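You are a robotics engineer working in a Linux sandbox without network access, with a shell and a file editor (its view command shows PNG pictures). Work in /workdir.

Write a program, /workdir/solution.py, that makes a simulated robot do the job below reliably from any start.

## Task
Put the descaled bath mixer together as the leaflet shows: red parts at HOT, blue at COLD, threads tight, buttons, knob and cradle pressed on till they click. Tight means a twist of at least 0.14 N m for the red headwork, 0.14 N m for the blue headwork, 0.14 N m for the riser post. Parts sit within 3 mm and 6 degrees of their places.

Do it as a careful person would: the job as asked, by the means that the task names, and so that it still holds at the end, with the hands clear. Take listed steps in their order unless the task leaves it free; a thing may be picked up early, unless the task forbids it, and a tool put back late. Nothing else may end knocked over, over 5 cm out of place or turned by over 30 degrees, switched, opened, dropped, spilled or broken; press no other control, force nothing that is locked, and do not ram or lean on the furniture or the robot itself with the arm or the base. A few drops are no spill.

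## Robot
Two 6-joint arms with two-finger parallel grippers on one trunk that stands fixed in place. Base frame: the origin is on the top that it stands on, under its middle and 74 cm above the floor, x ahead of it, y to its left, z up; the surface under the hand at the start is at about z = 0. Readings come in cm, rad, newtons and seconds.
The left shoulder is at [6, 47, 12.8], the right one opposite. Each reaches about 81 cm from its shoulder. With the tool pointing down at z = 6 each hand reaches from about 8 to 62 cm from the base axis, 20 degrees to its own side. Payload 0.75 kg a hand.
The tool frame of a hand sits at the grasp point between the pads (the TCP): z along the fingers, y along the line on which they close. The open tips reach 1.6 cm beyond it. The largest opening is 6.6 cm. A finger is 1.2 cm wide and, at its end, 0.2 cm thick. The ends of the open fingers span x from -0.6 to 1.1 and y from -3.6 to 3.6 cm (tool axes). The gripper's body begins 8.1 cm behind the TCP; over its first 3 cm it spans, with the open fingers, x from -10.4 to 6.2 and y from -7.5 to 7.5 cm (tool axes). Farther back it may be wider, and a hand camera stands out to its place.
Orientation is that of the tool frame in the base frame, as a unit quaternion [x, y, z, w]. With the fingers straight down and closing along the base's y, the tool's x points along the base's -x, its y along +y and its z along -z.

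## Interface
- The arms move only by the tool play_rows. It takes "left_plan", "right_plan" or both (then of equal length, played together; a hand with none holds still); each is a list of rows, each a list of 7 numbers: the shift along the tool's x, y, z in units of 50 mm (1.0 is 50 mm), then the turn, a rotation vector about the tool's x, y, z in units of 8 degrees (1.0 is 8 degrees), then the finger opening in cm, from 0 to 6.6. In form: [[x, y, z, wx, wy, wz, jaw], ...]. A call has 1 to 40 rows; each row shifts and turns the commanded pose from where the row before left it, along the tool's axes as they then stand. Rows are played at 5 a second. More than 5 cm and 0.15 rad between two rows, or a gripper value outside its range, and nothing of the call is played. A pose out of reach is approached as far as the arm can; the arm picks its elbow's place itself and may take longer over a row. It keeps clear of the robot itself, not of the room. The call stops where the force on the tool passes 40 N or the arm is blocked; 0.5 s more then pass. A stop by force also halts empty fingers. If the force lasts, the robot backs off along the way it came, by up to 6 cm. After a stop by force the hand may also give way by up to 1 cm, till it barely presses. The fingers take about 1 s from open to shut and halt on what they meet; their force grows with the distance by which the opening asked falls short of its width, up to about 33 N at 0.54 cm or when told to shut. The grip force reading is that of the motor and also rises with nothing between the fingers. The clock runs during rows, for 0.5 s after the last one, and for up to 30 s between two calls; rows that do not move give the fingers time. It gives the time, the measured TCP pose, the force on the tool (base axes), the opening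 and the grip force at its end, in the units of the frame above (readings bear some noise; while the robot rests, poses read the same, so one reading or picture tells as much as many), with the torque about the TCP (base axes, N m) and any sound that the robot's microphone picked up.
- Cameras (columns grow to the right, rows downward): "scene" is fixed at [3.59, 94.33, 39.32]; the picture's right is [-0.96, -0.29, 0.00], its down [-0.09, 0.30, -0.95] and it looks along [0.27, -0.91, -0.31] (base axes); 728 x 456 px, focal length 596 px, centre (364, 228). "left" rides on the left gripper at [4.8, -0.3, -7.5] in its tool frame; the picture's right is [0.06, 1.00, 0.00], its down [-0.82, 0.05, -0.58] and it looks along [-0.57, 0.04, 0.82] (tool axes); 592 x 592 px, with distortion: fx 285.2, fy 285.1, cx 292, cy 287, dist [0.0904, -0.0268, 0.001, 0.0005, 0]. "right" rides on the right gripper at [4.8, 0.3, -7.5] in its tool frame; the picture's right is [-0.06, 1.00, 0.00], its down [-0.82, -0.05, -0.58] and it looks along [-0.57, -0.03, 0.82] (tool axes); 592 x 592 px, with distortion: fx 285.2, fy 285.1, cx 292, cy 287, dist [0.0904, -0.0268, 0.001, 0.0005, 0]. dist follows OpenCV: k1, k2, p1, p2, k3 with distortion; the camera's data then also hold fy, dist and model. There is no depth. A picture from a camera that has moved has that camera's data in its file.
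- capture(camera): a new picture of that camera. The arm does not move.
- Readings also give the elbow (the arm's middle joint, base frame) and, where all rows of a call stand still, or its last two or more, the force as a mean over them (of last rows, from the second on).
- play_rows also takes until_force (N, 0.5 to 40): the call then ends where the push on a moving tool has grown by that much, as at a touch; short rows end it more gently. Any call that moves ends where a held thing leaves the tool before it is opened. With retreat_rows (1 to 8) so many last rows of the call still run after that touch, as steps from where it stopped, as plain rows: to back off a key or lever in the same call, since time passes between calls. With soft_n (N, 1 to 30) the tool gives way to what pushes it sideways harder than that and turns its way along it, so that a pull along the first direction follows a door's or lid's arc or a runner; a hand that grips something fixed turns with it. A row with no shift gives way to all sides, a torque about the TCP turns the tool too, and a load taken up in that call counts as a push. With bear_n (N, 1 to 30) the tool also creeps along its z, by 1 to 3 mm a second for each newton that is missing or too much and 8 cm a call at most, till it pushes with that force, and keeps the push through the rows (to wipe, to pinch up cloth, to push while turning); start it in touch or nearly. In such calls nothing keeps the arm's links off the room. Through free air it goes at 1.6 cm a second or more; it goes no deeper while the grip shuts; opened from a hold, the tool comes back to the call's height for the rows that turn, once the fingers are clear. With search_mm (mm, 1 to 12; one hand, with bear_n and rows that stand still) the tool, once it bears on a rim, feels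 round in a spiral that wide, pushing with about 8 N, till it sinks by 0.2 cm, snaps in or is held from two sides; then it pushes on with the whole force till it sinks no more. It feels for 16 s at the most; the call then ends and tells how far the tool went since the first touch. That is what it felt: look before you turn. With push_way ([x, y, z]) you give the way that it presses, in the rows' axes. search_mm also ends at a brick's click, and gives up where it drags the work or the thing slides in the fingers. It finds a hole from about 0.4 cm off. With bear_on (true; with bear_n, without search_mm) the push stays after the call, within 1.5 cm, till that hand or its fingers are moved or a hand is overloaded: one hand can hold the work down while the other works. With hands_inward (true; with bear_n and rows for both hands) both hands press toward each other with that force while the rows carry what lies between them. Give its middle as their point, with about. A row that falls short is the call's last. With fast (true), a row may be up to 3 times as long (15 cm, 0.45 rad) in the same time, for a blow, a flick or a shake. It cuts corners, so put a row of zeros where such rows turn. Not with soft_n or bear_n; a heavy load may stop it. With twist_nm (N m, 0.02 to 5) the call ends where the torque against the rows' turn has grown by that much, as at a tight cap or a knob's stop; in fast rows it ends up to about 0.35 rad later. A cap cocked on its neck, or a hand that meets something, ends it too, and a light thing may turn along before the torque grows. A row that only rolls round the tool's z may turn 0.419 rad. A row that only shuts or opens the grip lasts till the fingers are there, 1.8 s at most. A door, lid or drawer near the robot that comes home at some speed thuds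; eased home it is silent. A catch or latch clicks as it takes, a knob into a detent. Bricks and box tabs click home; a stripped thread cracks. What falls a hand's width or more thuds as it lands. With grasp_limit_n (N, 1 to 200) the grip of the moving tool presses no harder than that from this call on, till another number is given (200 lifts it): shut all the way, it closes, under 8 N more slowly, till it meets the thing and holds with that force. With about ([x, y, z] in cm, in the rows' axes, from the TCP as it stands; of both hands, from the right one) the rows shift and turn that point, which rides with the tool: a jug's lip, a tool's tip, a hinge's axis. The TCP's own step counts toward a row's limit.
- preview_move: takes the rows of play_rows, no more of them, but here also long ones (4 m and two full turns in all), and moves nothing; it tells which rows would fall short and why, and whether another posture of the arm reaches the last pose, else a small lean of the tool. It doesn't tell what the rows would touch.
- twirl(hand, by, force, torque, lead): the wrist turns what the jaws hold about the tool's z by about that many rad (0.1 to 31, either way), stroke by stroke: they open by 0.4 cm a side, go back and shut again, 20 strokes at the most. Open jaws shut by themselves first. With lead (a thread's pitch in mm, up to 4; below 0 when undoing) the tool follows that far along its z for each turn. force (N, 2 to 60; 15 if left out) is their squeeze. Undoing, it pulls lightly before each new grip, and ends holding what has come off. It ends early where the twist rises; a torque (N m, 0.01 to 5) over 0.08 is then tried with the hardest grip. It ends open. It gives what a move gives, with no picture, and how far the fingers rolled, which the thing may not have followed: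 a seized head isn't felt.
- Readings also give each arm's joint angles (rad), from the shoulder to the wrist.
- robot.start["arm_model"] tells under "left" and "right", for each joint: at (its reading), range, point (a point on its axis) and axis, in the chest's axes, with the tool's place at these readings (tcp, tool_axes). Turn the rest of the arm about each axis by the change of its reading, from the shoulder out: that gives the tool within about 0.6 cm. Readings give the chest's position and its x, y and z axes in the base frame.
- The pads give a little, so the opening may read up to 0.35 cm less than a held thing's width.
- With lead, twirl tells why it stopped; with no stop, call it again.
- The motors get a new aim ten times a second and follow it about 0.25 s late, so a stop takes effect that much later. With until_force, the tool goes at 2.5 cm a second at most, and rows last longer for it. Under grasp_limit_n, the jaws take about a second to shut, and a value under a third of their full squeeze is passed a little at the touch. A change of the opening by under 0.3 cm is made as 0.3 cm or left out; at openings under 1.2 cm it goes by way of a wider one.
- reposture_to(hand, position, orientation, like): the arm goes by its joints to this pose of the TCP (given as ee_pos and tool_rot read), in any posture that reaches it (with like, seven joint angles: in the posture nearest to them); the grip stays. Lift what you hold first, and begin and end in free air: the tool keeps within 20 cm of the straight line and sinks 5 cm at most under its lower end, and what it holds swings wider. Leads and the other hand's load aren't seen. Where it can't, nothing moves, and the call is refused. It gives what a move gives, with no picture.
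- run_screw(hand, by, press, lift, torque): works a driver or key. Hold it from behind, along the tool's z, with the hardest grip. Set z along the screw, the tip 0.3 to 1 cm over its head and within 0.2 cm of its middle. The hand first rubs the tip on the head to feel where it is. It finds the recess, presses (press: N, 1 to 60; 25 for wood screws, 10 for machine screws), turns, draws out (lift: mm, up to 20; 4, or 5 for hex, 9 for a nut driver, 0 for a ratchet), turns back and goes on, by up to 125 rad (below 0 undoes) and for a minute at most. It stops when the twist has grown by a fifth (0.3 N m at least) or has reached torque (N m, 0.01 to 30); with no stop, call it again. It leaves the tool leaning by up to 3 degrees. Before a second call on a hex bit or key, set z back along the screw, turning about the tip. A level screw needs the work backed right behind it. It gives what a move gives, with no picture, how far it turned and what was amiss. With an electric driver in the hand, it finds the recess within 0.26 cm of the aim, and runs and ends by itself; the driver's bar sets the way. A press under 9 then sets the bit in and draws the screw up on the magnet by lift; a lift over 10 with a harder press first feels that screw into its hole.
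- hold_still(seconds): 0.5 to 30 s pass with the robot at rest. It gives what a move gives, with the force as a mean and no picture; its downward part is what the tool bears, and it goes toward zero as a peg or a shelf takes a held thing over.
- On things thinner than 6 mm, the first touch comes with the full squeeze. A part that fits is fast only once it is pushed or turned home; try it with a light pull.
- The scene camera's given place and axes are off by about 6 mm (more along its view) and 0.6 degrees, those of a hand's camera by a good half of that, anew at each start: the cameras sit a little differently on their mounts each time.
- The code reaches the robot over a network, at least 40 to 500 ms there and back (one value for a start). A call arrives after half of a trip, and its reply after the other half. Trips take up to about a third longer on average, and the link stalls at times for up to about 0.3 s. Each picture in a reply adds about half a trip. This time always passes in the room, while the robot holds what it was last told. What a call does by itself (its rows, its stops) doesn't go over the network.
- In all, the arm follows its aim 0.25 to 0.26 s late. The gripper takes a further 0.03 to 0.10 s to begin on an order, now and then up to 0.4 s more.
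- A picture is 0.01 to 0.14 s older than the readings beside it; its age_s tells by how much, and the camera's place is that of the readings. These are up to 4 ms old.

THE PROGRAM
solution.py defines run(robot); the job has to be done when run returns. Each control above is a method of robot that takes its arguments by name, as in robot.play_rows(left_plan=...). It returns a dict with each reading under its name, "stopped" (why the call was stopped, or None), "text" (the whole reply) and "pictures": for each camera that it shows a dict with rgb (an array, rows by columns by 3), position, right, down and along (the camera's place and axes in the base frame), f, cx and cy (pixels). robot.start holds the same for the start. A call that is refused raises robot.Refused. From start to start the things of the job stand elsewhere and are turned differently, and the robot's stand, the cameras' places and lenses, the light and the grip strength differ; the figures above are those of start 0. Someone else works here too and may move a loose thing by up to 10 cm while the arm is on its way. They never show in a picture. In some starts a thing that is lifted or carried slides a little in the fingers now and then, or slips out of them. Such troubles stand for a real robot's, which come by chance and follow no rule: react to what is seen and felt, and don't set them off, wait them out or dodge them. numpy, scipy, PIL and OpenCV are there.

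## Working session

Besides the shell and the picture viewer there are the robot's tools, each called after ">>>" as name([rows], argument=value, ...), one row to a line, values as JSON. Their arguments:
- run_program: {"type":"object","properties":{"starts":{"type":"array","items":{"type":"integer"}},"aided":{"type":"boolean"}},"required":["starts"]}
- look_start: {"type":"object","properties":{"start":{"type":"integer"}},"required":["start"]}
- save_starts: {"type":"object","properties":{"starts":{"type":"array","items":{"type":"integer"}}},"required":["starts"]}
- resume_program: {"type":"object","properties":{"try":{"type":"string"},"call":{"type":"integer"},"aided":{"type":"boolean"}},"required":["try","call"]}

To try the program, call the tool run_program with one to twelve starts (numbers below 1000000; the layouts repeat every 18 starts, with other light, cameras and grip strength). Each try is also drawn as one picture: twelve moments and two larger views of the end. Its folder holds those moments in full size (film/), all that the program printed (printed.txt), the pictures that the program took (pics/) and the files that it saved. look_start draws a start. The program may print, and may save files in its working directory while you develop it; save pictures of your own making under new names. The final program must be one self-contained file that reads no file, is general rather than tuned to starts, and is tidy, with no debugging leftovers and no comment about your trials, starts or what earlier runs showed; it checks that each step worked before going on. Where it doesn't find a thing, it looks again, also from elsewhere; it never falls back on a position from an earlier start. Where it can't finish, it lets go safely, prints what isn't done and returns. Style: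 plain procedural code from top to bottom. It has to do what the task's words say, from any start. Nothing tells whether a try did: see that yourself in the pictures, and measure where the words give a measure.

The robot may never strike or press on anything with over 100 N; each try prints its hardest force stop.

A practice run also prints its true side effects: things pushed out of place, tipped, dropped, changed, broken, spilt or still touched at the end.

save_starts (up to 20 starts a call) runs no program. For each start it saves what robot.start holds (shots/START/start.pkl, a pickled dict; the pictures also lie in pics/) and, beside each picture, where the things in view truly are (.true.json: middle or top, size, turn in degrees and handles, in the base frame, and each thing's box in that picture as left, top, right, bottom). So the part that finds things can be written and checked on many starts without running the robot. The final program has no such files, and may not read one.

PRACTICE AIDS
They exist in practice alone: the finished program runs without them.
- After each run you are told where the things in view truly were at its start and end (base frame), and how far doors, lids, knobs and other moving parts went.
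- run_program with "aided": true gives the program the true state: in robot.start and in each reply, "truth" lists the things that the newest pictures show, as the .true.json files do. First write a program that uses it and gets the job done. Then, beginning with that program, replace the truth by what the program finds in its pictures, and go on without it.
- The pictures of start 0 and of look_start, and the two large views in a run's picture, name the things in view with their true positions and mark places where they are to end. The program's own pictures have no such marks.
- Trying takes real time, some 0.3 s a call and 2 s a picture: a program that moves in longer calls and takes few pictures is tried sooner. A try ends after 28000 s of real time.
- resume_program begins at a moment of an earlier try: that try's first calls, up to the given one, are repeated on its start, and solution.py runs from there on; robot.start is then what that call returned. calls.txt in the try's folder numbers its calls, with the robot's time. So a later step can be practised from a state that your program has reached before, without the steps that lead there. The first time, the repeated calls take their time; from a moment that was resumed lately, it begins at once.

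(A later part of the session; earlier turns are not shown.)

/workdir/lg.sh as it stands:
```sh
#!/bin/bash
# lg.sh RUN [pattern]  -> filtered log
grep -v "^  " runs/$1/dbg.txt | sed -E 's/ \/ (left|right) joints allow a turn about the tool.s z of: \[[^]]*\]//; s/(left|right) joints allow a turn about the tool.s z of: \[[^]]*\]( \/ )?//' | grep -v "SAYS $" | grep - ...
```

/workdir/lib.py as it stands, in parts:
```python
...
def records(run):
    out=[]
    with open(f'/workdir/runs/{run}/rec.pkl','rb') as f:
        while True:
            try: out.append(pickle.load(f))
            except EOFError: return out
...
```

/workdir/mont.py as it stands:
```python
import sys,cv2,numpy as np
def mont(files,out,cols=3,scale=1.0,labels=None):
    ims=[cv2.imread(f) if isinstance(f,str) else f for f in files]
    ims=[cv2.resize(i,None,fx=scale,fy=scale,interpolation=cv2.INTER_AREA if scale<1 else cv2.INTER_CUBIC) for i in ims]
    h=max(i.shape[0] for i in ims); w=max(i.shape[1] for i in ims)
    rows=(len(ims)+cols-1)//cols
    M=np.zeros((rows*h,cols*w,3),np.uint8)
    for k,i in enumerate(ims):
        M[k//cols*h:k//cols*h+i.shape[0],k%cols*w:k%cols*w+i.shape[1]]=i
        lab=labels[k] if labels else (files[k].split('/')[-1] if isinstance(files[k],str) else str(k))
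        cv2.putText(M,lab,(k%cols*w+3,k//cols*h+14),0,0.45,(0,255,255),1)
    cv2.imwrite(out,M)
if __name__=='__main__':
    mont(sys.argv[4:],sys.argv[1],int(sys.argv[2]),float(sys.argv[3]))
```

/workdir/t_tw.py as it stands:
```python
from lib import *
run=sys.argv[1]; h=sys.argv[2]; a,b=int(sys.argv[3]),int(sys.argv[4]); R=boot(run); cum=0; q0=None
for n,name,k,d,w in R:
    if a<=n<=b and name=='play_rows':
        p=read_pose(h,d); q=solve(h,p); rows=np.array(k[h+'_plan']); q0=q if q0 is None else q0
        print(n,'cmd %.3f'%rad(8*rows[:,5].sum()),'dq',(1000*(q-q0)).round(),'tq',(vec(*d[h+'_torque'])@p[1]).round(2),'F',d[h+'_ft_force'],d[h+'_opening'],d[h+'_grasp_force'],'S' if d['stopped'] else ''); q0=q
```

```bash
cd /workdir && ls src runs | tr '\n' ' ' && ls runs/010_start12 | sed -E 's/[0-9]+/N/' | sort | uniq -c && df -h . | tail -1 && python3 t_tw.py 010_start13 left 584 626
```

```text
runs: 002_start1 003_start0 004_start0 005_start0 005_start11 005_start2 006_start1 006_start14 007_start0 007_start1 007_start11 007_start2 007_start3 007_start5 007_start7 007_start9 008_start0 008_start1 008_start2 008_start3 009_start0 009_start11 009_start2 009_start3 009_start5 009_start9 010_start10 010_start12 010_start13 010_start4 010_start6 010_start8  src: p1_arm.py p2_motion.py p3_calib.py p4_shapes.py p5_fit.py p6_find.py p7_plan.py p8_see.py p9_job.py       1 calls.txt
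      1 dbg.txt
      1 film.png
     87 imN_l.png
     91 imN_r.png
      1 imN_s.png
      1 printed.txt
      1 rec.pkl
     35 sN_held.jpg
     59 sN_mixer.jpg
     43 sN_part.jpg
      1 solution.py
      1 stash.pkl
     42 stateN.pkl
/dev/vda        252G  5.9G   76G   8% /
584 cmd 0.000 dq [0. 0. 0. 0. 0. 0.] tq [0.08 0.01 0.01] F [-6.3, 6.5, 6.9] 1.3 33.3 
585 cmd 0.002 dq [-0.  0. -1.  0.  0. -0.] tq [-0.14 -0.18  0.03] F [0.2, -0.9, 11.0] 1.3 32.8 
586 cmd 5.240 dq [  -0.   -4.   11.    2.   -8. 3157.] tq [0.04 0.11 0.18] F [1.4, -4.0, 7.9] 1.3 32.8 S
587 cmd 0.027 dq [ 0.  2. -3. -0.  3. -6.] tq [-0.17 -0.15 -0.08] F [-1.9, 0.9, -6.0] 1.3 33.5 
588 cmd 0.037 dq [ 1. -1.  2. -1. -1. 39.] tq [-0.06 -0.06 -0.09] F [-1.7, 2.2, -5.5] 1.3 32.6 
589 cmd 0.035 dq [-0. -1.  1.  2. -1. 25.] tq [-0.05 -0.09 -0.14] F [-0.7, 2.3, -4.8] 1.3 33.0 
590 cmd 0.030 dq [ 1.  1. -2. -1.  2. 32.] tq [-0.08 -0.05 -0.12] F [-0.7, 2.1, -6.4] 1.28 33.2 
591 cmd 0.032 dq [ 1. -1.  2. -1. -1. 31.] tq [-0.11 -0.1  -0.16] F [-2.2, 4.1, -7.4] 1.28 32.9 
592 cmd 0.028 dq [-0. -0.  1.  2. -1. 27.] tq [ 0.07  0.04 -0.25] F [1.3, -2.4, 0.9] 1.28 32.9 
593 cmd 0.020 dq [ 0.  0. -0. -0. -0. 17.] tq [ 0.06  0.13 -0.2 ] F [1.7, -3.2, 6.8] 1.28 32.4 
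594 cmd 0.024 dq [ 0.  2. -3. -0.  3. 19.] tq [-0.06 -0.11 -0.23] F [-2.1, 1.7, 3.9] 1.28 32.4 
595 cmd 0.023 dq [-1. -0.  1.  2. -1. 23.] tq [ 0.03  0.01 -0.2 ] F [-0.9, -1.1, 5.2] 1.28 32.9 
596 cmd 0.025 dq [ 0. -1.  1. -1. -1. 29.] tq [ 0.04  0.03 -0.17] F [-0.3, -1.6, 6.4] 1.28 33.3 
597 cmd 0.028 dq [ 0.  1. -3. -0.  3. 29.] tq [-0.12 -0.1  -0.19] F [-2.3, 4.3, -6.7] 1.3 33.5 
598 cmd 0.027 dq [ -0.  -6.  10.   1. -11.  27.] tq [-0.07 -0.04 -0.17] F [1.9, -2.5, 4.2] 1.3 33.4 
599 cmd -0.043 dq [ 1.  0. -1. -2.  1. -6.] tq [-0.07 -0.02  0.18] F [1.1, -0.1, 3.5] 1.3 33.5 
600 cmd 0.000 dq [ -0.   1.  -2.   1.   7. -16.] tq [-0.07 -0.07 -0.01] F [-2.5, 3.8, -0.9] 2.7 0.1 
602 cmd -3.423 dq [    1.     1.     6.     1.    -9. -3422.] tq [-0.08 -0.08  0.01] F [1.7, -3.3, 1.8] 2.7 0.1 
603 cmd -0.031 dq [ -0.  -2.  -7.   1.   8. -29.] tq [ 0.    0.08 -0.  ] F [-0.5, 0.4, -1.9] 2.7 0.0 
604 cmd 0.000 dq [-0.  1. -2. -2.  3.  0.] tq [-0.04 -0.02 -0.04] F [2.1, -2.5, 0.6] 1.28 33.3 
605 cmd 0.000 dq [  0. -11.  19.  -1. -20.  -0.] tq [-0.16 -0.15  0.04] F [3.7, -6.1, 3.4] 1.28 33.1 
606 cmd 5.264 dq [  1.   0.  -1.   2.   3. 141.] tq [0.11 0.05 0.17] F [-2.1, 2.6, 0.2] 1.33 32.7 S
607 cmd 0.027 dq [-0.  0. -0.  0.  0. -6.] tq [-0.07  0.04 -0.21] F [-2.7, 3.2, 0.2] 1.28 32.8 
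608 cmd 0.024 dq [-1. -0.  0.  2. -0. 19.] tq [-0.16 -0.01 -0.21] F [1.2, -1.4, 1.0] 1.28 33.2 
609 cmd 0.024 dq [ 1.  1. -2. -1.  3. 25.] tq [-0.15 -0.03 -0.21] F [0.0, -1.3, 1.2] 1.28 33.1 
610 cmd 0.024 dq [ 0. -0.  0. -1. -0. 26.] tq [-0.08  0.03 -0.22] F [-1.5, 2.5, 0.8] 1.28 33.1 
611 cmd 0.023 dq [ 0.  0. -1. -1. -0. 25.] tq [-0.24 -0.16 -0.19] F [2.1, -0.9, 6.7] 1.28 33.2 
612 cmd 0.025 dq [ 0. -0.  0. -0. -0. 16.] tq [-0.16  0.   -0.21] F [0.9, -1.6, 3.8] 1.28 33.0 
613 cmd 0.024 dq [-1. -2.  3.  1. -4. 26.] tq [-0.19 -0.03 -0.21] F [2.3, -2.7, 5.9] 1.28 33.1 
614 cmd 0.024 dq [-1.  0. -0.  1. -0. 27.] tq [-0.22 -0.05 -0.16] F [2.9, -3.3, 7.6] 1.3 33.7 
615 cmd 0.028 dq [ 1. -1.  1. -1. -1. 31.] tq [ 0.08  0.1  -0.21] F [1.1, 2.4, 0.4] 1.3 32.9 
616 cmd 0.025 dq [-0. -0.  1.  2. -1. 18.] tq [ 0.07  0.09 -0.16] F [1.2, 1.2, -0.2] 1.3 32.9 
617 cmd 0.029 dq [ 1. -1.  1. -1. -1. 32.] tq [ 0.06  0.07 -0.13] F [0.8, 1.1, 0.2] 1.3 32.9 
618 cmd 0.031 dq [-0.  1. -2.  1.  2. 30.] tq [-0.05  0.04 -0.13] F [1.1, 1.6, -0.1] 1.3 32.7 
619 cmd -0.035 dq [ 1.  1. -1. -2.  1. -5.] tq [-0.22 -0.08  0.22] F [0.4, -0.3, 3.6] 1.3 33.1 
620 cmd 0.000 dq [ -1.  -0.   6.   2. -10. -11.] tq [-0.09 -0.08  0.01] F [2.3, -3.4, 0.9] 2.7 0.1 
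622 cmd -0.369 dq [  -2.    1.   -2.    1.    7. -367.] tq [-0.08 -0.11  0.05] F [2.1, -3.3, 1.1] 2.7 0.0 
623 cmd -0.024 dq [  1.  18. -18.  -4.  10. -26.] tq [0.05 0.01 0.01] F [-2.7, 3.8, -1.0] 2.7 0.0 
624 cmd 0.000 dq [ 0. -0. -9. -4. 10.  5.] tq [0.01 0.01 0.06] F [-3.7, 3.8, 8.5] 1.39 33.0 
625 cmd 0.005 dq [0. 0. 0. 0. 0. 0.] tq [-0.07 -0.11  0.05] F [-1.5, 3.1, 9.7] 1.39 32.6 
626 cmd 5.255 dq [ -1.  -2.  -2.  -1.   0. 153.] tq [-0.05 -0.09  0.17] F [1.4, -2.8, 7.2] 1.33 32.8 S
```

```bash
cd /workdir && for s in 4 8; do echo == $s; ./lg.sh 010_start$s "PLAN|SETBACK|AGAIN|FOUND|blocked|END|thud" 130 | sed -E 's/ mixer \[.*//' | head -64; done
```

```text
== 4
[76 209s] PLAN piston 0.623 piston direct left (1, 0, -10) [32.23 23.63  2.4 ]
[96 258s] PLAN jumper 0.842 jumper direct left (1, 0, 10) [16.24 31.74  2.3 ]
[115 301s] PLAN jumper 1.47 jumper direct left (1, 0, 30) [15.94 35.27  2.3 ]
[134 342s] PLAN red headwork 2.67 red headwork direct left (2, 0, 70) [34.65 34.94  2.13]
[152 385s] TRUE blocked at 0.18 red headwork [-9.    0.05  8.3 ] tilt 0 yaw -88
[157 391s] TRUE blocked at 0.24 red headwork [-9.02 -0.05  8.3 ] tilt 0 yaw -90
[162 397s] TRUE blocked at 0.38 red headwork [-9.01  0.01  8.3 ] tilt 0 yaw -92
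[168 406s] TRUE blocked at 0.35 red headwork [-8.98  0.11  8.3 ] tilt 0 yaw -92
[174 414s] TRUE blocked at 0.76 red headwork [-9.06 -0.18  8.9 ] tilt 11 yaw -92
[228 522s] PLAN blue headwork 1.71 blue headwork direct left (1, 0, 60) [35.59 26.36  2.13]
[317 702s] PLAN shroud 0.0705 shroud direct left (0, 0, 0) [27.51 28.38  2.35]
[340 752s] PLAN shroud 0.992 shroud direct left (0, 0, -30) [27.48 35.77  2.35]
[342 760s] SETBACK the shroud is not where it was
[350 776s] AGAIN shroud 4 [-0.04  0.03  0.1 ] [0.67 1.   4.  ]
[350 776s] FOUND shroud [27.45 35.8   2.44] 0.435 0.672
[350 776s] PLAN shroud 0.994 shroud direct left (0, 0, -30) [27.45 35.8   2.35]
[352 782s] SETBACK the shroud is not where it was
[360 803s] AGAIN shroud 4 [-0.05 -0.01 -1.29] [0.08 0.15 4.  ]
[360 803s] FOUND shroud [26.98 26.69  2.45] 0.51 0.687
[360 803s] PLAN shroud 0.987 shroud direct left (0, 0, -30) [26.98 26.69  2.35]
[381 851s] PLAN handle 1.94 handle relay right (0, 0, 0) [ 36.14 -35.28   1.8 ]
[398 893s] PLAN handle 0.476 handle direct left (0, 0, 0) [14.    0.08  1.01]
[421 942s] PLAN handle 0.815 handle direct right (0, 0, 0) [ 30.92 -16.84   1.8 ]
[443 988s] PLAN knob 0.0831 knob direct left (0, 0, 0) [26.58 22.25  1.9 ]
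[463 1032s] PLAN red button 0.518 red button direct left (1, 0, 0) [16.25 24.31  1.16]
[481 1073s] PLAN blue button 0.56 blue button direct left (1, 0, -30) [17.51 19.8   1.19]
[1414 3672s] END wall 7258 cpu 226
== 8
[38 70s] PLAN piston 0.617 piston direct left (1, 0, -10) [39.73 28.73  2.4 ]
[59 128s] PLAN jumper 0.805 jumper direct left (1, 0, 10) [36.28 36.43  2.3 ]
[77 164s] PLAN jumper 0.859 jumper direct left (1, 0, 10) [40.23 42.32  2.3 ]
[98 205s] PLAN red headwork 1.43 red headwork direct left (1, 0, -60) [44.89 39.64  2.14]
[167 329s] PLAN blue headwork 1.54 blue headwork direct left (1, 0, -90) [22.17 35.11  2.09]
[252 456s] PLAN shroud 0.064 shroud direct left (0, 0, 0) [33.78 31.87  2.35]
[274 493s] PLAN shroud 0.346 shroud direct left (0, 0, -10) [26.74 44.77  1.95]
[296 533s] PLAN handle 2.39 handle direct right (0, 0.35, 20) [ 22.59 -15.32   1.8 ]
[318 576s] PLAN handle 2.82 handle direct right (0, 0.35, 20) [ 21.06 -23.66   1.8 ]
[334 605s] TRUE blocked at 2.13 handle [ 9.08  0.13 13.6 ] tilt 8 yaw 1
[346 619s] PLAN knob 0.0705 knob direct left (0, 0, 0) [31.08 26.27  1.9 ]
[362 650s] TRUE blocked at 0.91 knob [ 0.18 -5.67  9.2 ] tilt 1 yaw -113
[368 655s] TRUE blocked at 0.81 knob [-0.04 -5.62  9.1 ] tilt 1 yaw -114
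[374 660s] TRUE blocked at 1.04 knob [-0.12 -5.33  9.3 ] tilt 1 yaw -113
[381 666s] TRUE blocked at 0.82 knob [ 0.08 -5.69  9.1 ] tilt 1 yaw -113
[405 699s] PLAN red button 0.0679 red button direct left (1, 0, 0) [27.27 29.83  1.5 ]
[424 728s] PLAN blue button 0.411 blue button direct left (1, 0, -10) [20.38 27.16  0.7 ]
[439 754s] TRUE blocked at 1.03 blue button [ 9.03  0.33 14.7 ] tilt 2 yaw 29
[446 761s] TRUE blocked at 0.83 blue button [ 9.13 -0.06 14.5 ] tilt 6 yaw 29
[453 768s] TRUE blocked at 0.76 blue button [ 9.03 -0.09 14.5 ] tilt 4 yaw 30
[465 782s] PLAN riser 0.679 riser direct right (1, 0, -20) [ 28.81 -17.49   6.15]
[1042 1432s] PLAN cradle 1.23 cradle relay right (0, 0, 0) [ 26.75 -28.75   3.03]
[1059 1463s] PLAN cradle 0.132 cradle direct left (0, 0, 0) [14.13 -4.14  2.28]
[1095 1525s] PLAN handset inf
[1095 1525s] SETBACK there is no way to take the handset
[1105 1547s] AGAIN handset 4 [-0.06 -0.1  -0.02] [0.71 1.   4.  ]
[1105 1547s] FOUND handset [ 35.64 -25.35   3.31] 6.39 0.707
[1105 1547s] PLAN handset inf
[1105 1547s] SETBACK there is no way to take the handset
[1113 1564s] AGAIN handset 4 [-0.03 -0.    0.11] [0.7 1.  4. ]
[1113 1564s] FOUND handset [ 35.61 -25.35   3.42] 6.42 0.703
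[1113 1564s] PLAN handset inf
[1113 1564s] SETBACK there is no way to take the handset
[1121 1582s] AGAIN handset 4 [ 0.03  0.01 -0.08] [0.7 1.  4. ]
[1121 1582s] FOUND handset [ 35.64 -25.35   3.35] 6.32 0.704
[1121 1582s] PLAN handset inf
[1121 1582s] SETBACK there is no way to take the handset
[1129 1599s] AGAIN handset 4 [-0.01 -0.01  0.05] [0.7 1.  4. ]
[1129 1599s] FOUND handset [ 35.63 -25.35   3.39] 6.36 0.703
[1129 1599s] PLAN handset inf
[1129 1599s] SETBACK there is no way to take the handset
[1137 1617s] AGAIN handset 4 [ 0.   -0.01 -0.  ] [0.7 1.  4. ]
[1137 1617s] FOUND handset [ 35.63 -25.36   3.39] 6.37 0.701
[1137 1617s] PLAN handset inf
[1137 1617s] SETBACK there is no way to take the handset
[1145 1634s] AGAIN handset 4 [ 0.01  0.   -0.04] [0.7 1.  4. ]
[1145 1634s] FOUND handset [ 35.64 -25.36   3.35] 6.35 0.704
[1145 1634s] PLAN handset inf
[1145 1634s] SETBACK there is no way to take the handset
[1153 1652s] AGAIN handset 4 [-0.01 -0.01  0.06] [0.7 1.  4. ]
[1153 1652s] FOUND handset [ 35.63 -25.38   3.41] 6.49 0.698
[1153 1652s] PLAN handset inf
[1153 1652s] SETBACK there is no way to take the handset
[1161 1670s] AGAIN handset 4 [ 0.01  0.01 -0.04] [0.7 1.  4. ]
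[1161 1670s] FOUND handset [ 35.64 -25.36   3.37] 6.35 0.701
[1161 1670s] PLAN handset inf
[1161 1670s] SETBACK there is no way to take the handset
[1169 1687s] AGAIN handset 4 [-0.01  0.    0.03] [0.7 1.  4. ]
[1169 1687s] FOUND handset [ 35.63 -25.36   3.41] 6.25 0.703
[1169 1687s] PLAN handset inf
[1169 1687s] SETBACK there is no way to take the handset
[1177 1704s] AGAIN handset 4 [-0.   -0.01 -0.  ] [0.7 1.  4. ]
[1177 1704s] FOUND handset [ 35.63 -25.37   3.4 ] 6.37 0.702
[1177 1704s] PLAN handset inf
```

```bash
cd /workdir && for s in 6 10; do echo == $s; ./lg.sh 010_start$s "PLAN|SETBACK|AGAIN|FOUND|blocked|END|thud|opening|at part" 150 | sed -E 's/ mixer \[.*//' | head -44; done; python3 - <<'E'
from lib import *
K=set()
for r in records('010_start12'):
    for t in r[3].get('truth') or []: K|=set(t)
print(K)
E
```

```text
== 6
[76 183s] PLAN piston 0.629 piston direct left (1, 0, -10) [38.35 25.98  2.4 ]
[82 205s] at part [-1.13 -1.3   0.27] [ 0.4 -0.5  2.9]
[83 207s] opening 1.49
[98 227s] PLAN jumper 0.948 jumper direct left (1, 0, 10) [25.5  31.49  2.3 ]
[103 239s] at part [0.42 0.42 1.67] [ 0.7 -0.3  1.5]
[104 241s] opening 0.46
[536 1261s] PLAN jumper 18.5 jumper relay left (0, 0.35, -100) [22.47 39.33  0.84]
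[542 1305s] at part [0.9 0.4 1.9] [0.  0.7 2.4]
[543 1307s] opening 0.46
[555 1330s] PLAN jumper inf
[555 1330s] SETBACK there is no way to take the jumper
[564 1346s] AGAIN jumper 4 [0.06 0.04 0.14] [0.66 1.   4.  ]
[564 1346s] FOUND jumper [13.96  6.17  0.93] 99.7 0.658
[564 1346s] PLAN jumper 6.95 jumper direct right (0, 0.35, -70) [13.96  6.17  0.93]
[569 1393s] at part [ 3.87 -0.88 36.08] [ 1.2 -3.2  0.8]
[569 1393s] SETBACK something is in the fingers' way
[571 1396s] PLAN jumper inf
[571 1396s] SETBACK there is no way to take the jumper
[580 1422s] AGAIN jumper 4 [ 0.08 -0.15 -0.11] [0.65 1.   4.  ]
[580 1422s] FOUND jumper [13.98  6.15  0.82] 99.6 0.652
[580 1422s] PLAN jumper 10.1 jumper direct right (0, 0.35, -90) [13.98  6.15  0.82]
[585 1451s] at part [-0.49 -0.43 10.84] [0.6 1.5 1.5]
[585 1451s] SETBACK something is in the fingers' way
[587 1454s] PLAN jumper inf
[587 1454s] SETBACK there is no way to take the jumper
[596 1480s] AGAIN jumper 4 [ 0.17 -0.12  0.09] [0.66 1.   4.  ]
[596 1480s] FOUND jumper [14.    6.18  0.9 ] 99.9 0.657
[596 1480s] PLAN jumper 10.4 jumper direct right (0, 0.35, -70) [14.    6.18  0.9 ]
[601 1527s] at part [ 3.   -2.52 43.22] [ 0.4 -6.7  0. ]
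[601 1527s] SETBACK something is in the fingers' way
[602 1529s] PLAN jumper inf
[602 1529s] SETBACK there is no way to take the jumper
[611 1555s] AGAIN jumper 4 [ 0.08 -0.15 -0.03] [0.67 1.   4.  ]
[611 1555s] FOUND jumper [13.97  6.16  0.86] 100 0.668
[612 1561s] END wall 2988 cpu 239
== 10
[38 68s] PLAN piston 0.626 piston direct left (1, 0, -10) [30.07 28.8   2.4 ]
[44 110s] at part [ 0.33 -1.73  1.42] [ 1.1 -0.2  3.1]
[45 112s] opening 1.5
[59 129s] PLAN jumper 0.85 jumper direct left (1, 0, 10) [21.96 27.72  2.3 ]
[63 142s] at part [-0.26  0.01 -0.88] [ 0.7 -0.9  2.6]
[64 143s] opening 0.47
[73 156s] TRUE blocked at 1.29 jumper [-8.98  0.14  8.3 ] tilt 4 yaw -147
[79 161s] TRUE blocked at 1.32 jumper [-8.83 -0.1   8.3 ] tilt 0 yaw -146
[90 173s] PLAN jumper 7.28 jumper direct left (0, 0.35, 70) [ 9.36 33.38  1.12]
[94 193s] at part [-0.4  -7.53 22.72] [-0.3 -1.2  3. ]
[94 193s] SETBACK something is in the fingers' way
[95 195s] PLAN jumper 7.54 jumper direct left (0, 0.35, -80) [ 9.31 33.4   1.11]
[96 213s] stopped stopped in row 22 (left hand): the arm was blocked (arm near the robot's body); the commanded pose is now the measured one
[96 213s] SETBACK stopped in row 22 (left hand): the arm was blocked (arm near the robot's body); the commanded pose is now the measured one
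[96 213s] PLAN jumper 9.01 jumper direct left (0, 0.35, 70) [ 9.31 33.4   1.11]
[100 231s] at part [ 7.17  4.96 54.37] [-0.4  0.2  2.1]
[100 231s] SETBACK something is in the fingers' way
[102 235s] PLAN jumper 8.87 jumper direct left (0, 0.35, -80) [ 9.36 33.32  1.06]
[103 268s] stopped stopped in row 13 (left hand): the arm was blocked (arm near the robot's body); the commanded pose is now the measured one
[103 268s] SETBACK stopped in row 13 (left hand): the arm was blocked (arm near the robot's body); the commanded pose is now the measured one
[103 268s] PLAN jumper 10.4 jumper direct left (0, 0.35, -80) [ 9.36 33.32  1.06]
[107 303s] at part [26.3   0.67 35.34] [-0.4 -0.8  2.7]
[107 303s] SETBACK something is in the fingers' way
[109 306s] PLAN jumper 12 jumper direct left (0, 0.35, -80) [ 9.24 33.29  1.06]
[110 337s] stopped stopped in row 4 (left hand): the arm was blocked (arm near the robot's body); the commanded pose is now the measured one
[110 337s] SETBACK stopped in row 4 (left hand): the arm was blocked (arm near the robot's body); the commanded pose is now the measured one
[110 337s] PLAN jumper 13.5 jumper direct left (0, 0.35, -80) [ 9.24 33.29  1.06]
[114 372s] at part [ 14.19 -47.96  37.94] [1.6 0.1 2.8]
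[114 372s] SETBACK something is in the fingers' way
[114 372s] PLAN jumper 15.1 jumper direct left (0, 0.35, -80) [ 9.22 33.3   1.04]
[118 408s] at part [ 4.48 -9.06 23.94] [ 0.4 -0.4  1.7]
[118 408s] SETBACK something is in the fingers' way
[119 409s] PLAN jumper 16.7 jumper direct left (0, 0.35, -80) [ 9.18 33.3   1.01]
[120 440s] stopped stopped in row 3 (left hand): the arm was blocked (arm near the robot's body); the commanded pose is now the measured one
[120 440s] SETBACK stopped in row 3 (left hand): the arm was blocked (arm near the robot's body); the commanded pose is now the measured one
[120 440s] PLAN jumper 17.5 jumper relay left (0, 0.35, 110) [ 9.18 33.3   1.01]
[124 481s] at part [ 1.1  -0.49 16.81] [ 0.6 -0.3  1.7]
[124 481s] SETBACK something is in the fingers' way
[126 484s] PLAN jumper 18.1 jumper direct left (0, 0.35, -80) [ 9.21 33.3   1.03]
[127 515s] stopped stopped in row 3 (left hand): the arm was blocked (arm near the robot's body); the commanded pose is now the measured one
[127 515s] SETBACK stopped in row 3 (left hand): the arm was blocked (arm near the robot's body); the commanded pose is now the measured one
[128 517s] PLAN jumper 19.5 jumper relay left (0, 0.35, 110) [ 9.21 33.3   1.03]
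[132 552s] at part [ 5.6  -9.99 17.33] [0.  0.1 2.6]
[132 552s] SETBACK something is in the fingers' way
{'size', 'name', 'tilt', 'centre', 'yaw', 'foot_top_z'}
```

```bash
cd /workdir; ls; wc -l src/*; cat src/p1_arm.py src/p2_motion.py
```

```text
__pycache__
a.txt
b.txt
base0.py
boot.py
build.py
col.pkl
crops.py
crops2.py
dev0.py
devhook.py
errm.py
find0.txt
find5.txt
fing.pkl
fr.py
gt.py
inst_button.pkl
inst_cradle.pkl
inst_handle.pkl
inst_handset.pkl
inst_headwork.pkl
inst_jumper.pkl
inst_knob.pkl
inst_mixer.pkl
inst_piston.pkl
inst_riser.pkl
inst_shroud.pkl
kin.py
kin0.py
lg.sh
lib.py
m_dev.py
m_fric.py
m_survey.py
mats.pkl
mont.py
old
pics
refine.py
runs
sfm.py
shots
solution.py
src
start0
t_bias.py
t_c.py
t_cal.py
t_cloud.py
t_col.py
t_col2.py
t_e.py
t_find.py
t_fing.py
t_fing2.py
t_fing3.py
t_fol.py
t_force.py
t_fr.py
t_grip.py
t_grp.py
t_h.py
t_leaf.py
t_mat.py
t_peg.py
t_plan.py
t_reach.py
t_rect.py
t_t.py
t_tw.py
t_v.py
tab.py
v
  193 src/p1_arm.py
  175 src/p2_motion.py
  217 src/p3_calib.py
  167 src/p4_shapes.py
  176 src/p5_fit.py
  293 src/p6_find.py
  280 src/p7_plan.py
  171 src/p8_see.py
  379 src/p9_job.py
 2051 total
"""Puts the bath mixer together with two arms and their hand cameras.

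Lengths are in cm and angles in rad.  A pose is a pair (position, rotation matrix).
"""
from itertools import product

import cv2
import numpy as np
from scipy.linalg import block_diag
from scipy.spatial import cKDTree
from scipy.spatial.transform import Rotation

HANDS = ("left", "right")
OPEN = 6.6
UP = np.array([0.0, 0.0, 1.0])
EYE = np.eye(3)
DOWN = np.diag([-1.0, 1.0, -1.0])
ORIGIN = (np.zeros(3), EYE)
ARM = {hand: {} for hand in HANDS}
JOB = {"level": ORIGIN, "tried": [], "clicks": 0}


class Setback(Exception):
    """Something did not go as planned; the step goes on from how things then stand."""


# ---------------------------------------------------------------- geometry

def vec(*values):
    return np.array(values, float)


def norm(v):
    return np.linalg.norm(v, axis=-1)


def unit(v):
    return v / np.maximum(norm(v), 1e-12)[..., None]


def rot_x(a):
    c, s = np.cos(a), np.sin(a)
    return np.array([[1, 0, 0], [0, c, -s], [0, s, c]])


def rot_y(a):
    c, s = np.cos(a), np.sin(a)
    return np.array([[c, 0, s], [0, 1, 0], [-s, 0, c]])


def rot_z(a):
    c, s = np.cos(a), np.sin(a)
    return np.array([[c, -s, 0], [s, c, 0], [0, 0, 1]])


def rot(v):
    return cv2.Rodrigues(np.array(v, float))[0]


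def rotvec(R):
    return Rotation.from_matrix(R).as_rotvec()


def swing(a, b):
    """The shortest rotation that takes direction a to direction b."""
    axis = np.cross(a, b)
    if norm(axis) < 1e-9:
        return EYE if a @ b > 0 else rot(np.pi * unit(np.cross(a, vec(0.6, 0.7, 0.4))))
    return rot(unit(axis) * np.arctan2(norm(axis), a @ b))


def angle(a, b):
    return np.arctan2(norm(np.cross(a, b)), a @ b)


def chain(a, b):
    return a[0] + a[1] @ b[0], a[1] @ b[1]


def inverse(a):
    return -a[1].T @ a[0], a[1].T


def carry(pose, points):
    return points @ pose[1].T + pose[0]


def local(pose, points):
    return (points - pose[0]) @ pose[1]


def shifted(pose, by):
    return pose[0] + by, pose[1]


def nudged(pose, step):
    return pose[0] + step[:3], rot(step[3:]) @ pose[1]


def gap(a, b):
    """The shift and the turn that lead from pose b to pose a."""
    return np.r_[a[0] - b[0], rotvec(a[1] @ b[1].T)]


def lever(r):
    """Maps a shift and a turn about some point to those about a point r away from it."""
    A = np.eye(6)
    A[:3, 3:] = np.cross(EYE, r).T
    return A


# ---------------------------------------------------------------- the arms' kinematics

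def read_arm_model(start):
    for hand in HANDS:
        model = start["arm_model"][hand]
        used = [j for j in range(7) if any(model["axis"][j])]
        frame, points, signs = ORIGIN, [], []
        for j, way in zip(used, (2, 1, 1, 2, 1, 2)):
            point, axis = vec(*model["point"][j]), unit(vec(*model["axis"][j]))
            points.append(carry(frame, point))
            signs.append(np.sign(frame[1][way] @ axis))
            back = rot(-axis * model["at"][j])
            frame = chain(frame, (point - back @ point, back))
        limits = np.array(model["range"])[used]
        ARM[hand].update(
            shoulder=vec(*start["chest position"]) + points[1], upper=(points[2] - points[1]) * vec(1, 0, 1),
            fore=norm(points[4] - points[2]), hand=norm(carry(frame, vec(*model["tcp"])) - points[4]),
            used=used, signs=vec(*signs), low=limits[:, 0], high=limits[:, 1],
            cal=np.zeros(24), play=np.zeros(6), finger_shift=np.zeros(3))


def links(hand, q):
    """The tool's pose, and each joint's axis and a point on it."""
    arm = ARM[hand]
    waist = rot_z(q[0])
    elbow = arm["shoulder"] + waist @ rot_y(q[1]) @ arm["upper"]
    fore = waist @ rot_y(q[1] + q[2]) @ rot_z(q[3])
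    wrist = elbow + arm["fore"] * fore[:, 2]
    R = fore @ rot_y(q[4]) @ rot_z(q[5])
    axes = np.array([UP, waist[:, 1], waist[:, 1], fore[:, 2], fore[:, 1], R[:, 2]])
    points = np.array([arm["shoulder"], arm["shoulder"], elbow, wrist, wrist, wrist])
    return (wrist + arm["hand"] * R[:, 2], R), axes, points


def forward(hand, q):
    return links(hand, q)[0]


def jacobian(hand, q, point=None):
    pose, axes, points = links(hand, q)
    return np.vstack([np.cross(axes, (pose[0] if point is None else point) - points).T, axes.T])


def solve(hand, pose):
    """The joint angles for a tool pose, elbow up; None when it is too far."""
    arm = ARM[hand]
    w = pose[0] - arm["hand"] * pose[1][:, 2] - arm["shoulder"]
    upper, fore = norm(arm["upper"]), arm["fore"]
    c = (w @ w - upper ** 2 - fore ** 2) / (2 * upper * fore)
    if abs(c) > 1:
        return None
    bend, crank = np.arccos(c), np.arctan2(arm["upper"][0], arm["upper"][2])
    waist = np.arctan2(w[1], w[0])
    lift = np.arctan2(np.hypot(w[0], w[1]), w[2]) - np.arctan2(fore * np.sin(bend), upper + fore * c)
    M = (rot_z(waist) @ rot_y(lift + bend)).T @ pose[1]
    return vec(waist, lift - crank, bend + crank, np.arctan2(M[1, 2], M[0, 2]),
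               np.arccos(np.clip(M[2, 2], -1, 1)), np.arctan2(M[2, 1], -M[2, 0]))


def weight_torques(hand, q):
    """Roughly what the arm's own weight loads each joint with, in N m."""
    pose, axes, points = links(hand, q)
    spots = np.array([0.3 * points[1] + 0.7 * points[2], 0.65 * points[2] + 0.35 * points[3],
                      0.15 * points[2] + 0.85 * points[3], carry(pose, vec(0, 0, -15)), carry(pose, vec(-1, 0, -10))])
    kilos = np.triu(np.ones((6, 5)), -1) * vec(0.8, 0.3, 0.4, 0.1, 0.6)
    moments = kilos @ spots - kilos.sum(1)[:, None] * points
    return 0.0981 * (moments[:, 0] * axes[:, 1] - moments[:, 1] * axes[:, 0])


def joint_error(hand, q, play):
    """How far the joints truly are from their readings: offset, sag under weight, and backlash."""
    cal = ARM[hand]["cal"]
    return cal[:6] + cal[6:12] * weight_torques(hand, q) + cal[12:18] * play


def true_tool(hand, q, play):
    return chain(JOB["level"], forward(hand, q + joint_error(hand, q, play)))


def camera_mount(hand):
    arm = ARM[hand]
    return nudged(arm["mount"], arm["cal"][18:])


# ---------------------------------------------------------------- moving the arms
# The joints are soft and have friction: a joint only follows once its command is a band's width
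# ahead of it.  "lag" is how far each command is ahead, and every move makes up for it.

STIFFNESS = vec(43, 265, 227, 10.4, 37, 10.4)


def friction(hand, q):
    """The middle and the half width of the band by which each command may lead its joint."""
    load = weight_torques(hand, q)
    return (vec(0, -2.9 * load[1], 0, 22 * load[3], 5 * load[4], 0) / 1000,
            vec(1.7, 8.5 + 1.7 * abs(load[1]), 5.5, 1.8, 3.0, 3.5) / 1000)


def take_readings(reply):
    for hand in HANDS:
        arm = ARM[hand]
        q = solve(hand, read_pose(hand, reply))
        joints = vec(*reply[hand + "_joint angles"])[arm["used"]] * arm["signs"]
        q = joints if q is None or abs(q - joints).max() > 0.02 else q
        arm["play"] = np.clip(arm["play"] + (q - arm.get("q", q)) / 0.003, -1, 1)
        arm.update(q=q, opening=reply[hand + "_opening"], force=vec(*reply[hand + "_ft_force"]),
                   torque=vec(*reply[hand + "_torque"]))
    JOB["clicks"] += any(sound in str(reply.get("heard")) for sound in ("snap", "click"))
    reply.get("heard") and dbg("HEARD", reply["heard"])  #DEV


def tool(hand):
    """Where the tool truly is."""
    return true_tool(hand, ARM[hand]["q"], ARM[hand]["play"])


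def joints_for(hand, pose):
    """The joint readings at which the tool truly is at this pose."""
    q = solve(hand, chain(inverse(JOB["level"]), pose))
    if q is None:
        return None
    return q - joint_error(hand, q - ARM[hand]["cal"][:6], ARM[hand]["play"])


def send(hand, aims, jaw=None, **options):
    """Plays a row for each commanded set of joint angles."""
    arm = ARM[hand]
    arm["jaw"] = arm["jaw"] if jaw is None else float(np.clip(jaw, 0, OPEN))
    last = commanded(hand)
    pose, rows = forward(hand, last), []
    for aim in aims:
        whole = gap(forward(hand, aim), pose)
        count = int(max(norm(whole[:3]) / 4.0, norm(whole[3:]) / 0.125)) + 1
        if abs(aim - last)[:5].max() < 1e-9:
            count = int(abs(aim - last)[5] / 0.3) + 1
        for k in range(1, count + 1):
            new = forward(hand, last + (aim - last) * k / count)
            step = chain(inverse(pose), new)
            rows.append([*map(float, np.r_[step[0] / 5, np.degrees(rotvec(step[1])) / 8]), arm["jaw"]])
            pose = new
        last = aim
    for k in range(0, len(rows), 40):
        try:
            reply = JOB["robot"].play_rows(**{hand + "_plan": rows[k:k + 40]}, **options)
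        except JOB["robot"].Refused as refusal:
            raise Setback(f"a move was refused: {refusal}")
        take_readings(reply)
        arm["lag"] = np.zeros(6) if reply["stopped"] else last - arm["q"] - friction(hand, arm["q"])[0]
        reply["stopped"] and dbg("stopped", reply["stopped"])  #DEV
        if reply["stopped"] and options:
            return False
        if reply["stopped"] or arm["held"] and arm["opening"] < arm["squeezed"] / 2:
            raise Setback(reply["stopped"] or "the part slipped out")
    return True


def follow(hand, path, jaw=None, rest=1, free=True):
    """Takes the joints through a list of readings, making up for their friction."""
    arm = ARM[hand]
    at, aims = arm["q"].copy(), []
    side = np.clip(arm["lag"] / friction(hand, at)[1], -1, 1)
    moved = np.zeros(6, bool)
    for q in path:
        moves = abs(q - at) > 0.0006
        side, at, moved = np.where(moves, np.sign(q - at), side), np.where(moves, q, at), moved | moves
        middle, band = friction(hand, at)
        aims.append(at + middle + side * band)
    start = arm["q"]
    send(hand, aims + aims[-1:] * rest, jaw)
    dbg("follow", hand, np.round(1000 * (arm["q"] - start)), np.round(1000 * (arm["q"] - at), 1), level=2)  #DEV
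    if free:
        went = moved & (abs(arm["q"] - start) > 0.0012) | (abs(arm["lag"]) > band) & (abs(arm["lag"]) < band + 0.02)
        arm["lag"] = np.where(went, np.where(moved, side, np.sign(arm["lag"])) * band, arm["lag"])


def joint_line(hand, start, end):
    count = 1
    while True:
        path = [start + (end - start) * k / count for k in range(count + 1)]
        poses = [forward(hand, q) for q in path]
        steps = np.array([gap(a, b) for a, b in zip(poses, poses[1:])])
        over = max(norm(steps[:, :3]).max() / 3.2, norm(steps[:, 3:]).max() / 0.11)
        if over <= 1:
            return path[1:]
        count = max(count + 1, int(count * over))


def straight_line(hand, start, end, step=1.5):
    """Joint readings along a straight line between two true poses; None where it leaves the arm's reach."""
    whole = gap(end, start)
    count = int(max(norm(whole[:3]) / step, norm(whole[3:]) / 0.08)) + 1
    path = [joints_for(hand, nudged(start, whole * k / count)) for k in range(1, count + 1)]
    return None if any(q is None for q in path) else path


def commanded(hand):
    return ARM[hand]["q"] + friction(hand, ARM[hand]["q"])[0] + ARM[hand]["lag"]


def slide(hand, pose, step=1.0, **manner):
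    """Moves the tool straight to a pose; tells by how much it misses it."""
    path = straight_line(hand, tool(hand), pose, step)
    if path is None:
        raise Setback("a pose is out of reach")
    follow(hand, path, **manner)
    return tool(hand)[0] - pose[0]


def rise(hand, height):
    """Lifts the tool straight up, or from the shoulder where the arm does not reach that far."""
    q = ARM[hand]["q"]
    for straight in (height, height / 2, height / 4, 0):
        pose = shifted(tool(hand), straight * UP)
        if strain(hand, pose) < np.inf or not straight:
            path = straight_line(hand, tool(hand), pose) or [q]
            swung = joint_line(hand, path[-1], path[-1] - vec(0, (height - straight) / 45, 0, 0, 0, 0))
            return follow(hand, path + swung)


def push(hand, force, point):
    """Leans on what the tool touches at a point, by leading the joints as far as that force bends them."""
    q = ARM[hand]["q"]
    middle, band = friction(hand, q)
    torques = jacobian(hand, q, point + forward(hand, q)[0] - tool(hand)[0])[:3].T @ force / 100
    start, end = commanded(hand), q + middle + torques / STIFFNESS + band / 2 * np.tanh(torques / STIFFNESS / band)
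    send(hand, [start + (end - start) * min(k / 4, 1) for k in range(1, 7)])


def relax(hand):
    """Takes the load off what the tool touches."""
    send(hand, [commanded(hand) - ARM[hand]["lag"]])


def set_jaw(hand, opening):
    send(hand, [commanded(hand)] * 2, opening)


def look(hand):
    reply = JOB["robot"].capture(camera=hand)
    view = make_view(hand, reply["pictures"][hand], ARM[hand]["opening"])
    stash("view", tag="look" if THINGS else "survey", hand=hand, q=view["q"], play=view["play"], jaw=view["jaw"], grip=ARM[hand].get("grip"), held=ARM[hand]["held"] and ARM[hand]["held"]["kind"], things=[(t["kind"], t["pose"]) for t in THINGS], cal={h: ARM[h]["cal"] for h in HANDS}, level=JOB["level"])  #DEV
    return view


def begin(robot):
    JOB["robot"] = robot
    read_arm_model(robot.start)
    take_readings(robot.start)
    for hand in HANDS:
        read_camera(hand, robot.start)
        ARM[hand].update(lag=np.zeros(6), jaw=min(OPEN, ARM[hand]["opening"]), held=None)


def camera_at(hand, place, yaw, lean=0.0, side=0.0):
    """The tool pose with the camera at a place, looking toward yaw, leaning up and sideways."""
    R = rot_z(yaw) @ rot_y(-lean) @ rot_x(side) @ DOWN
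    return place - R @ ARM[hand]["mount"][0], R
```

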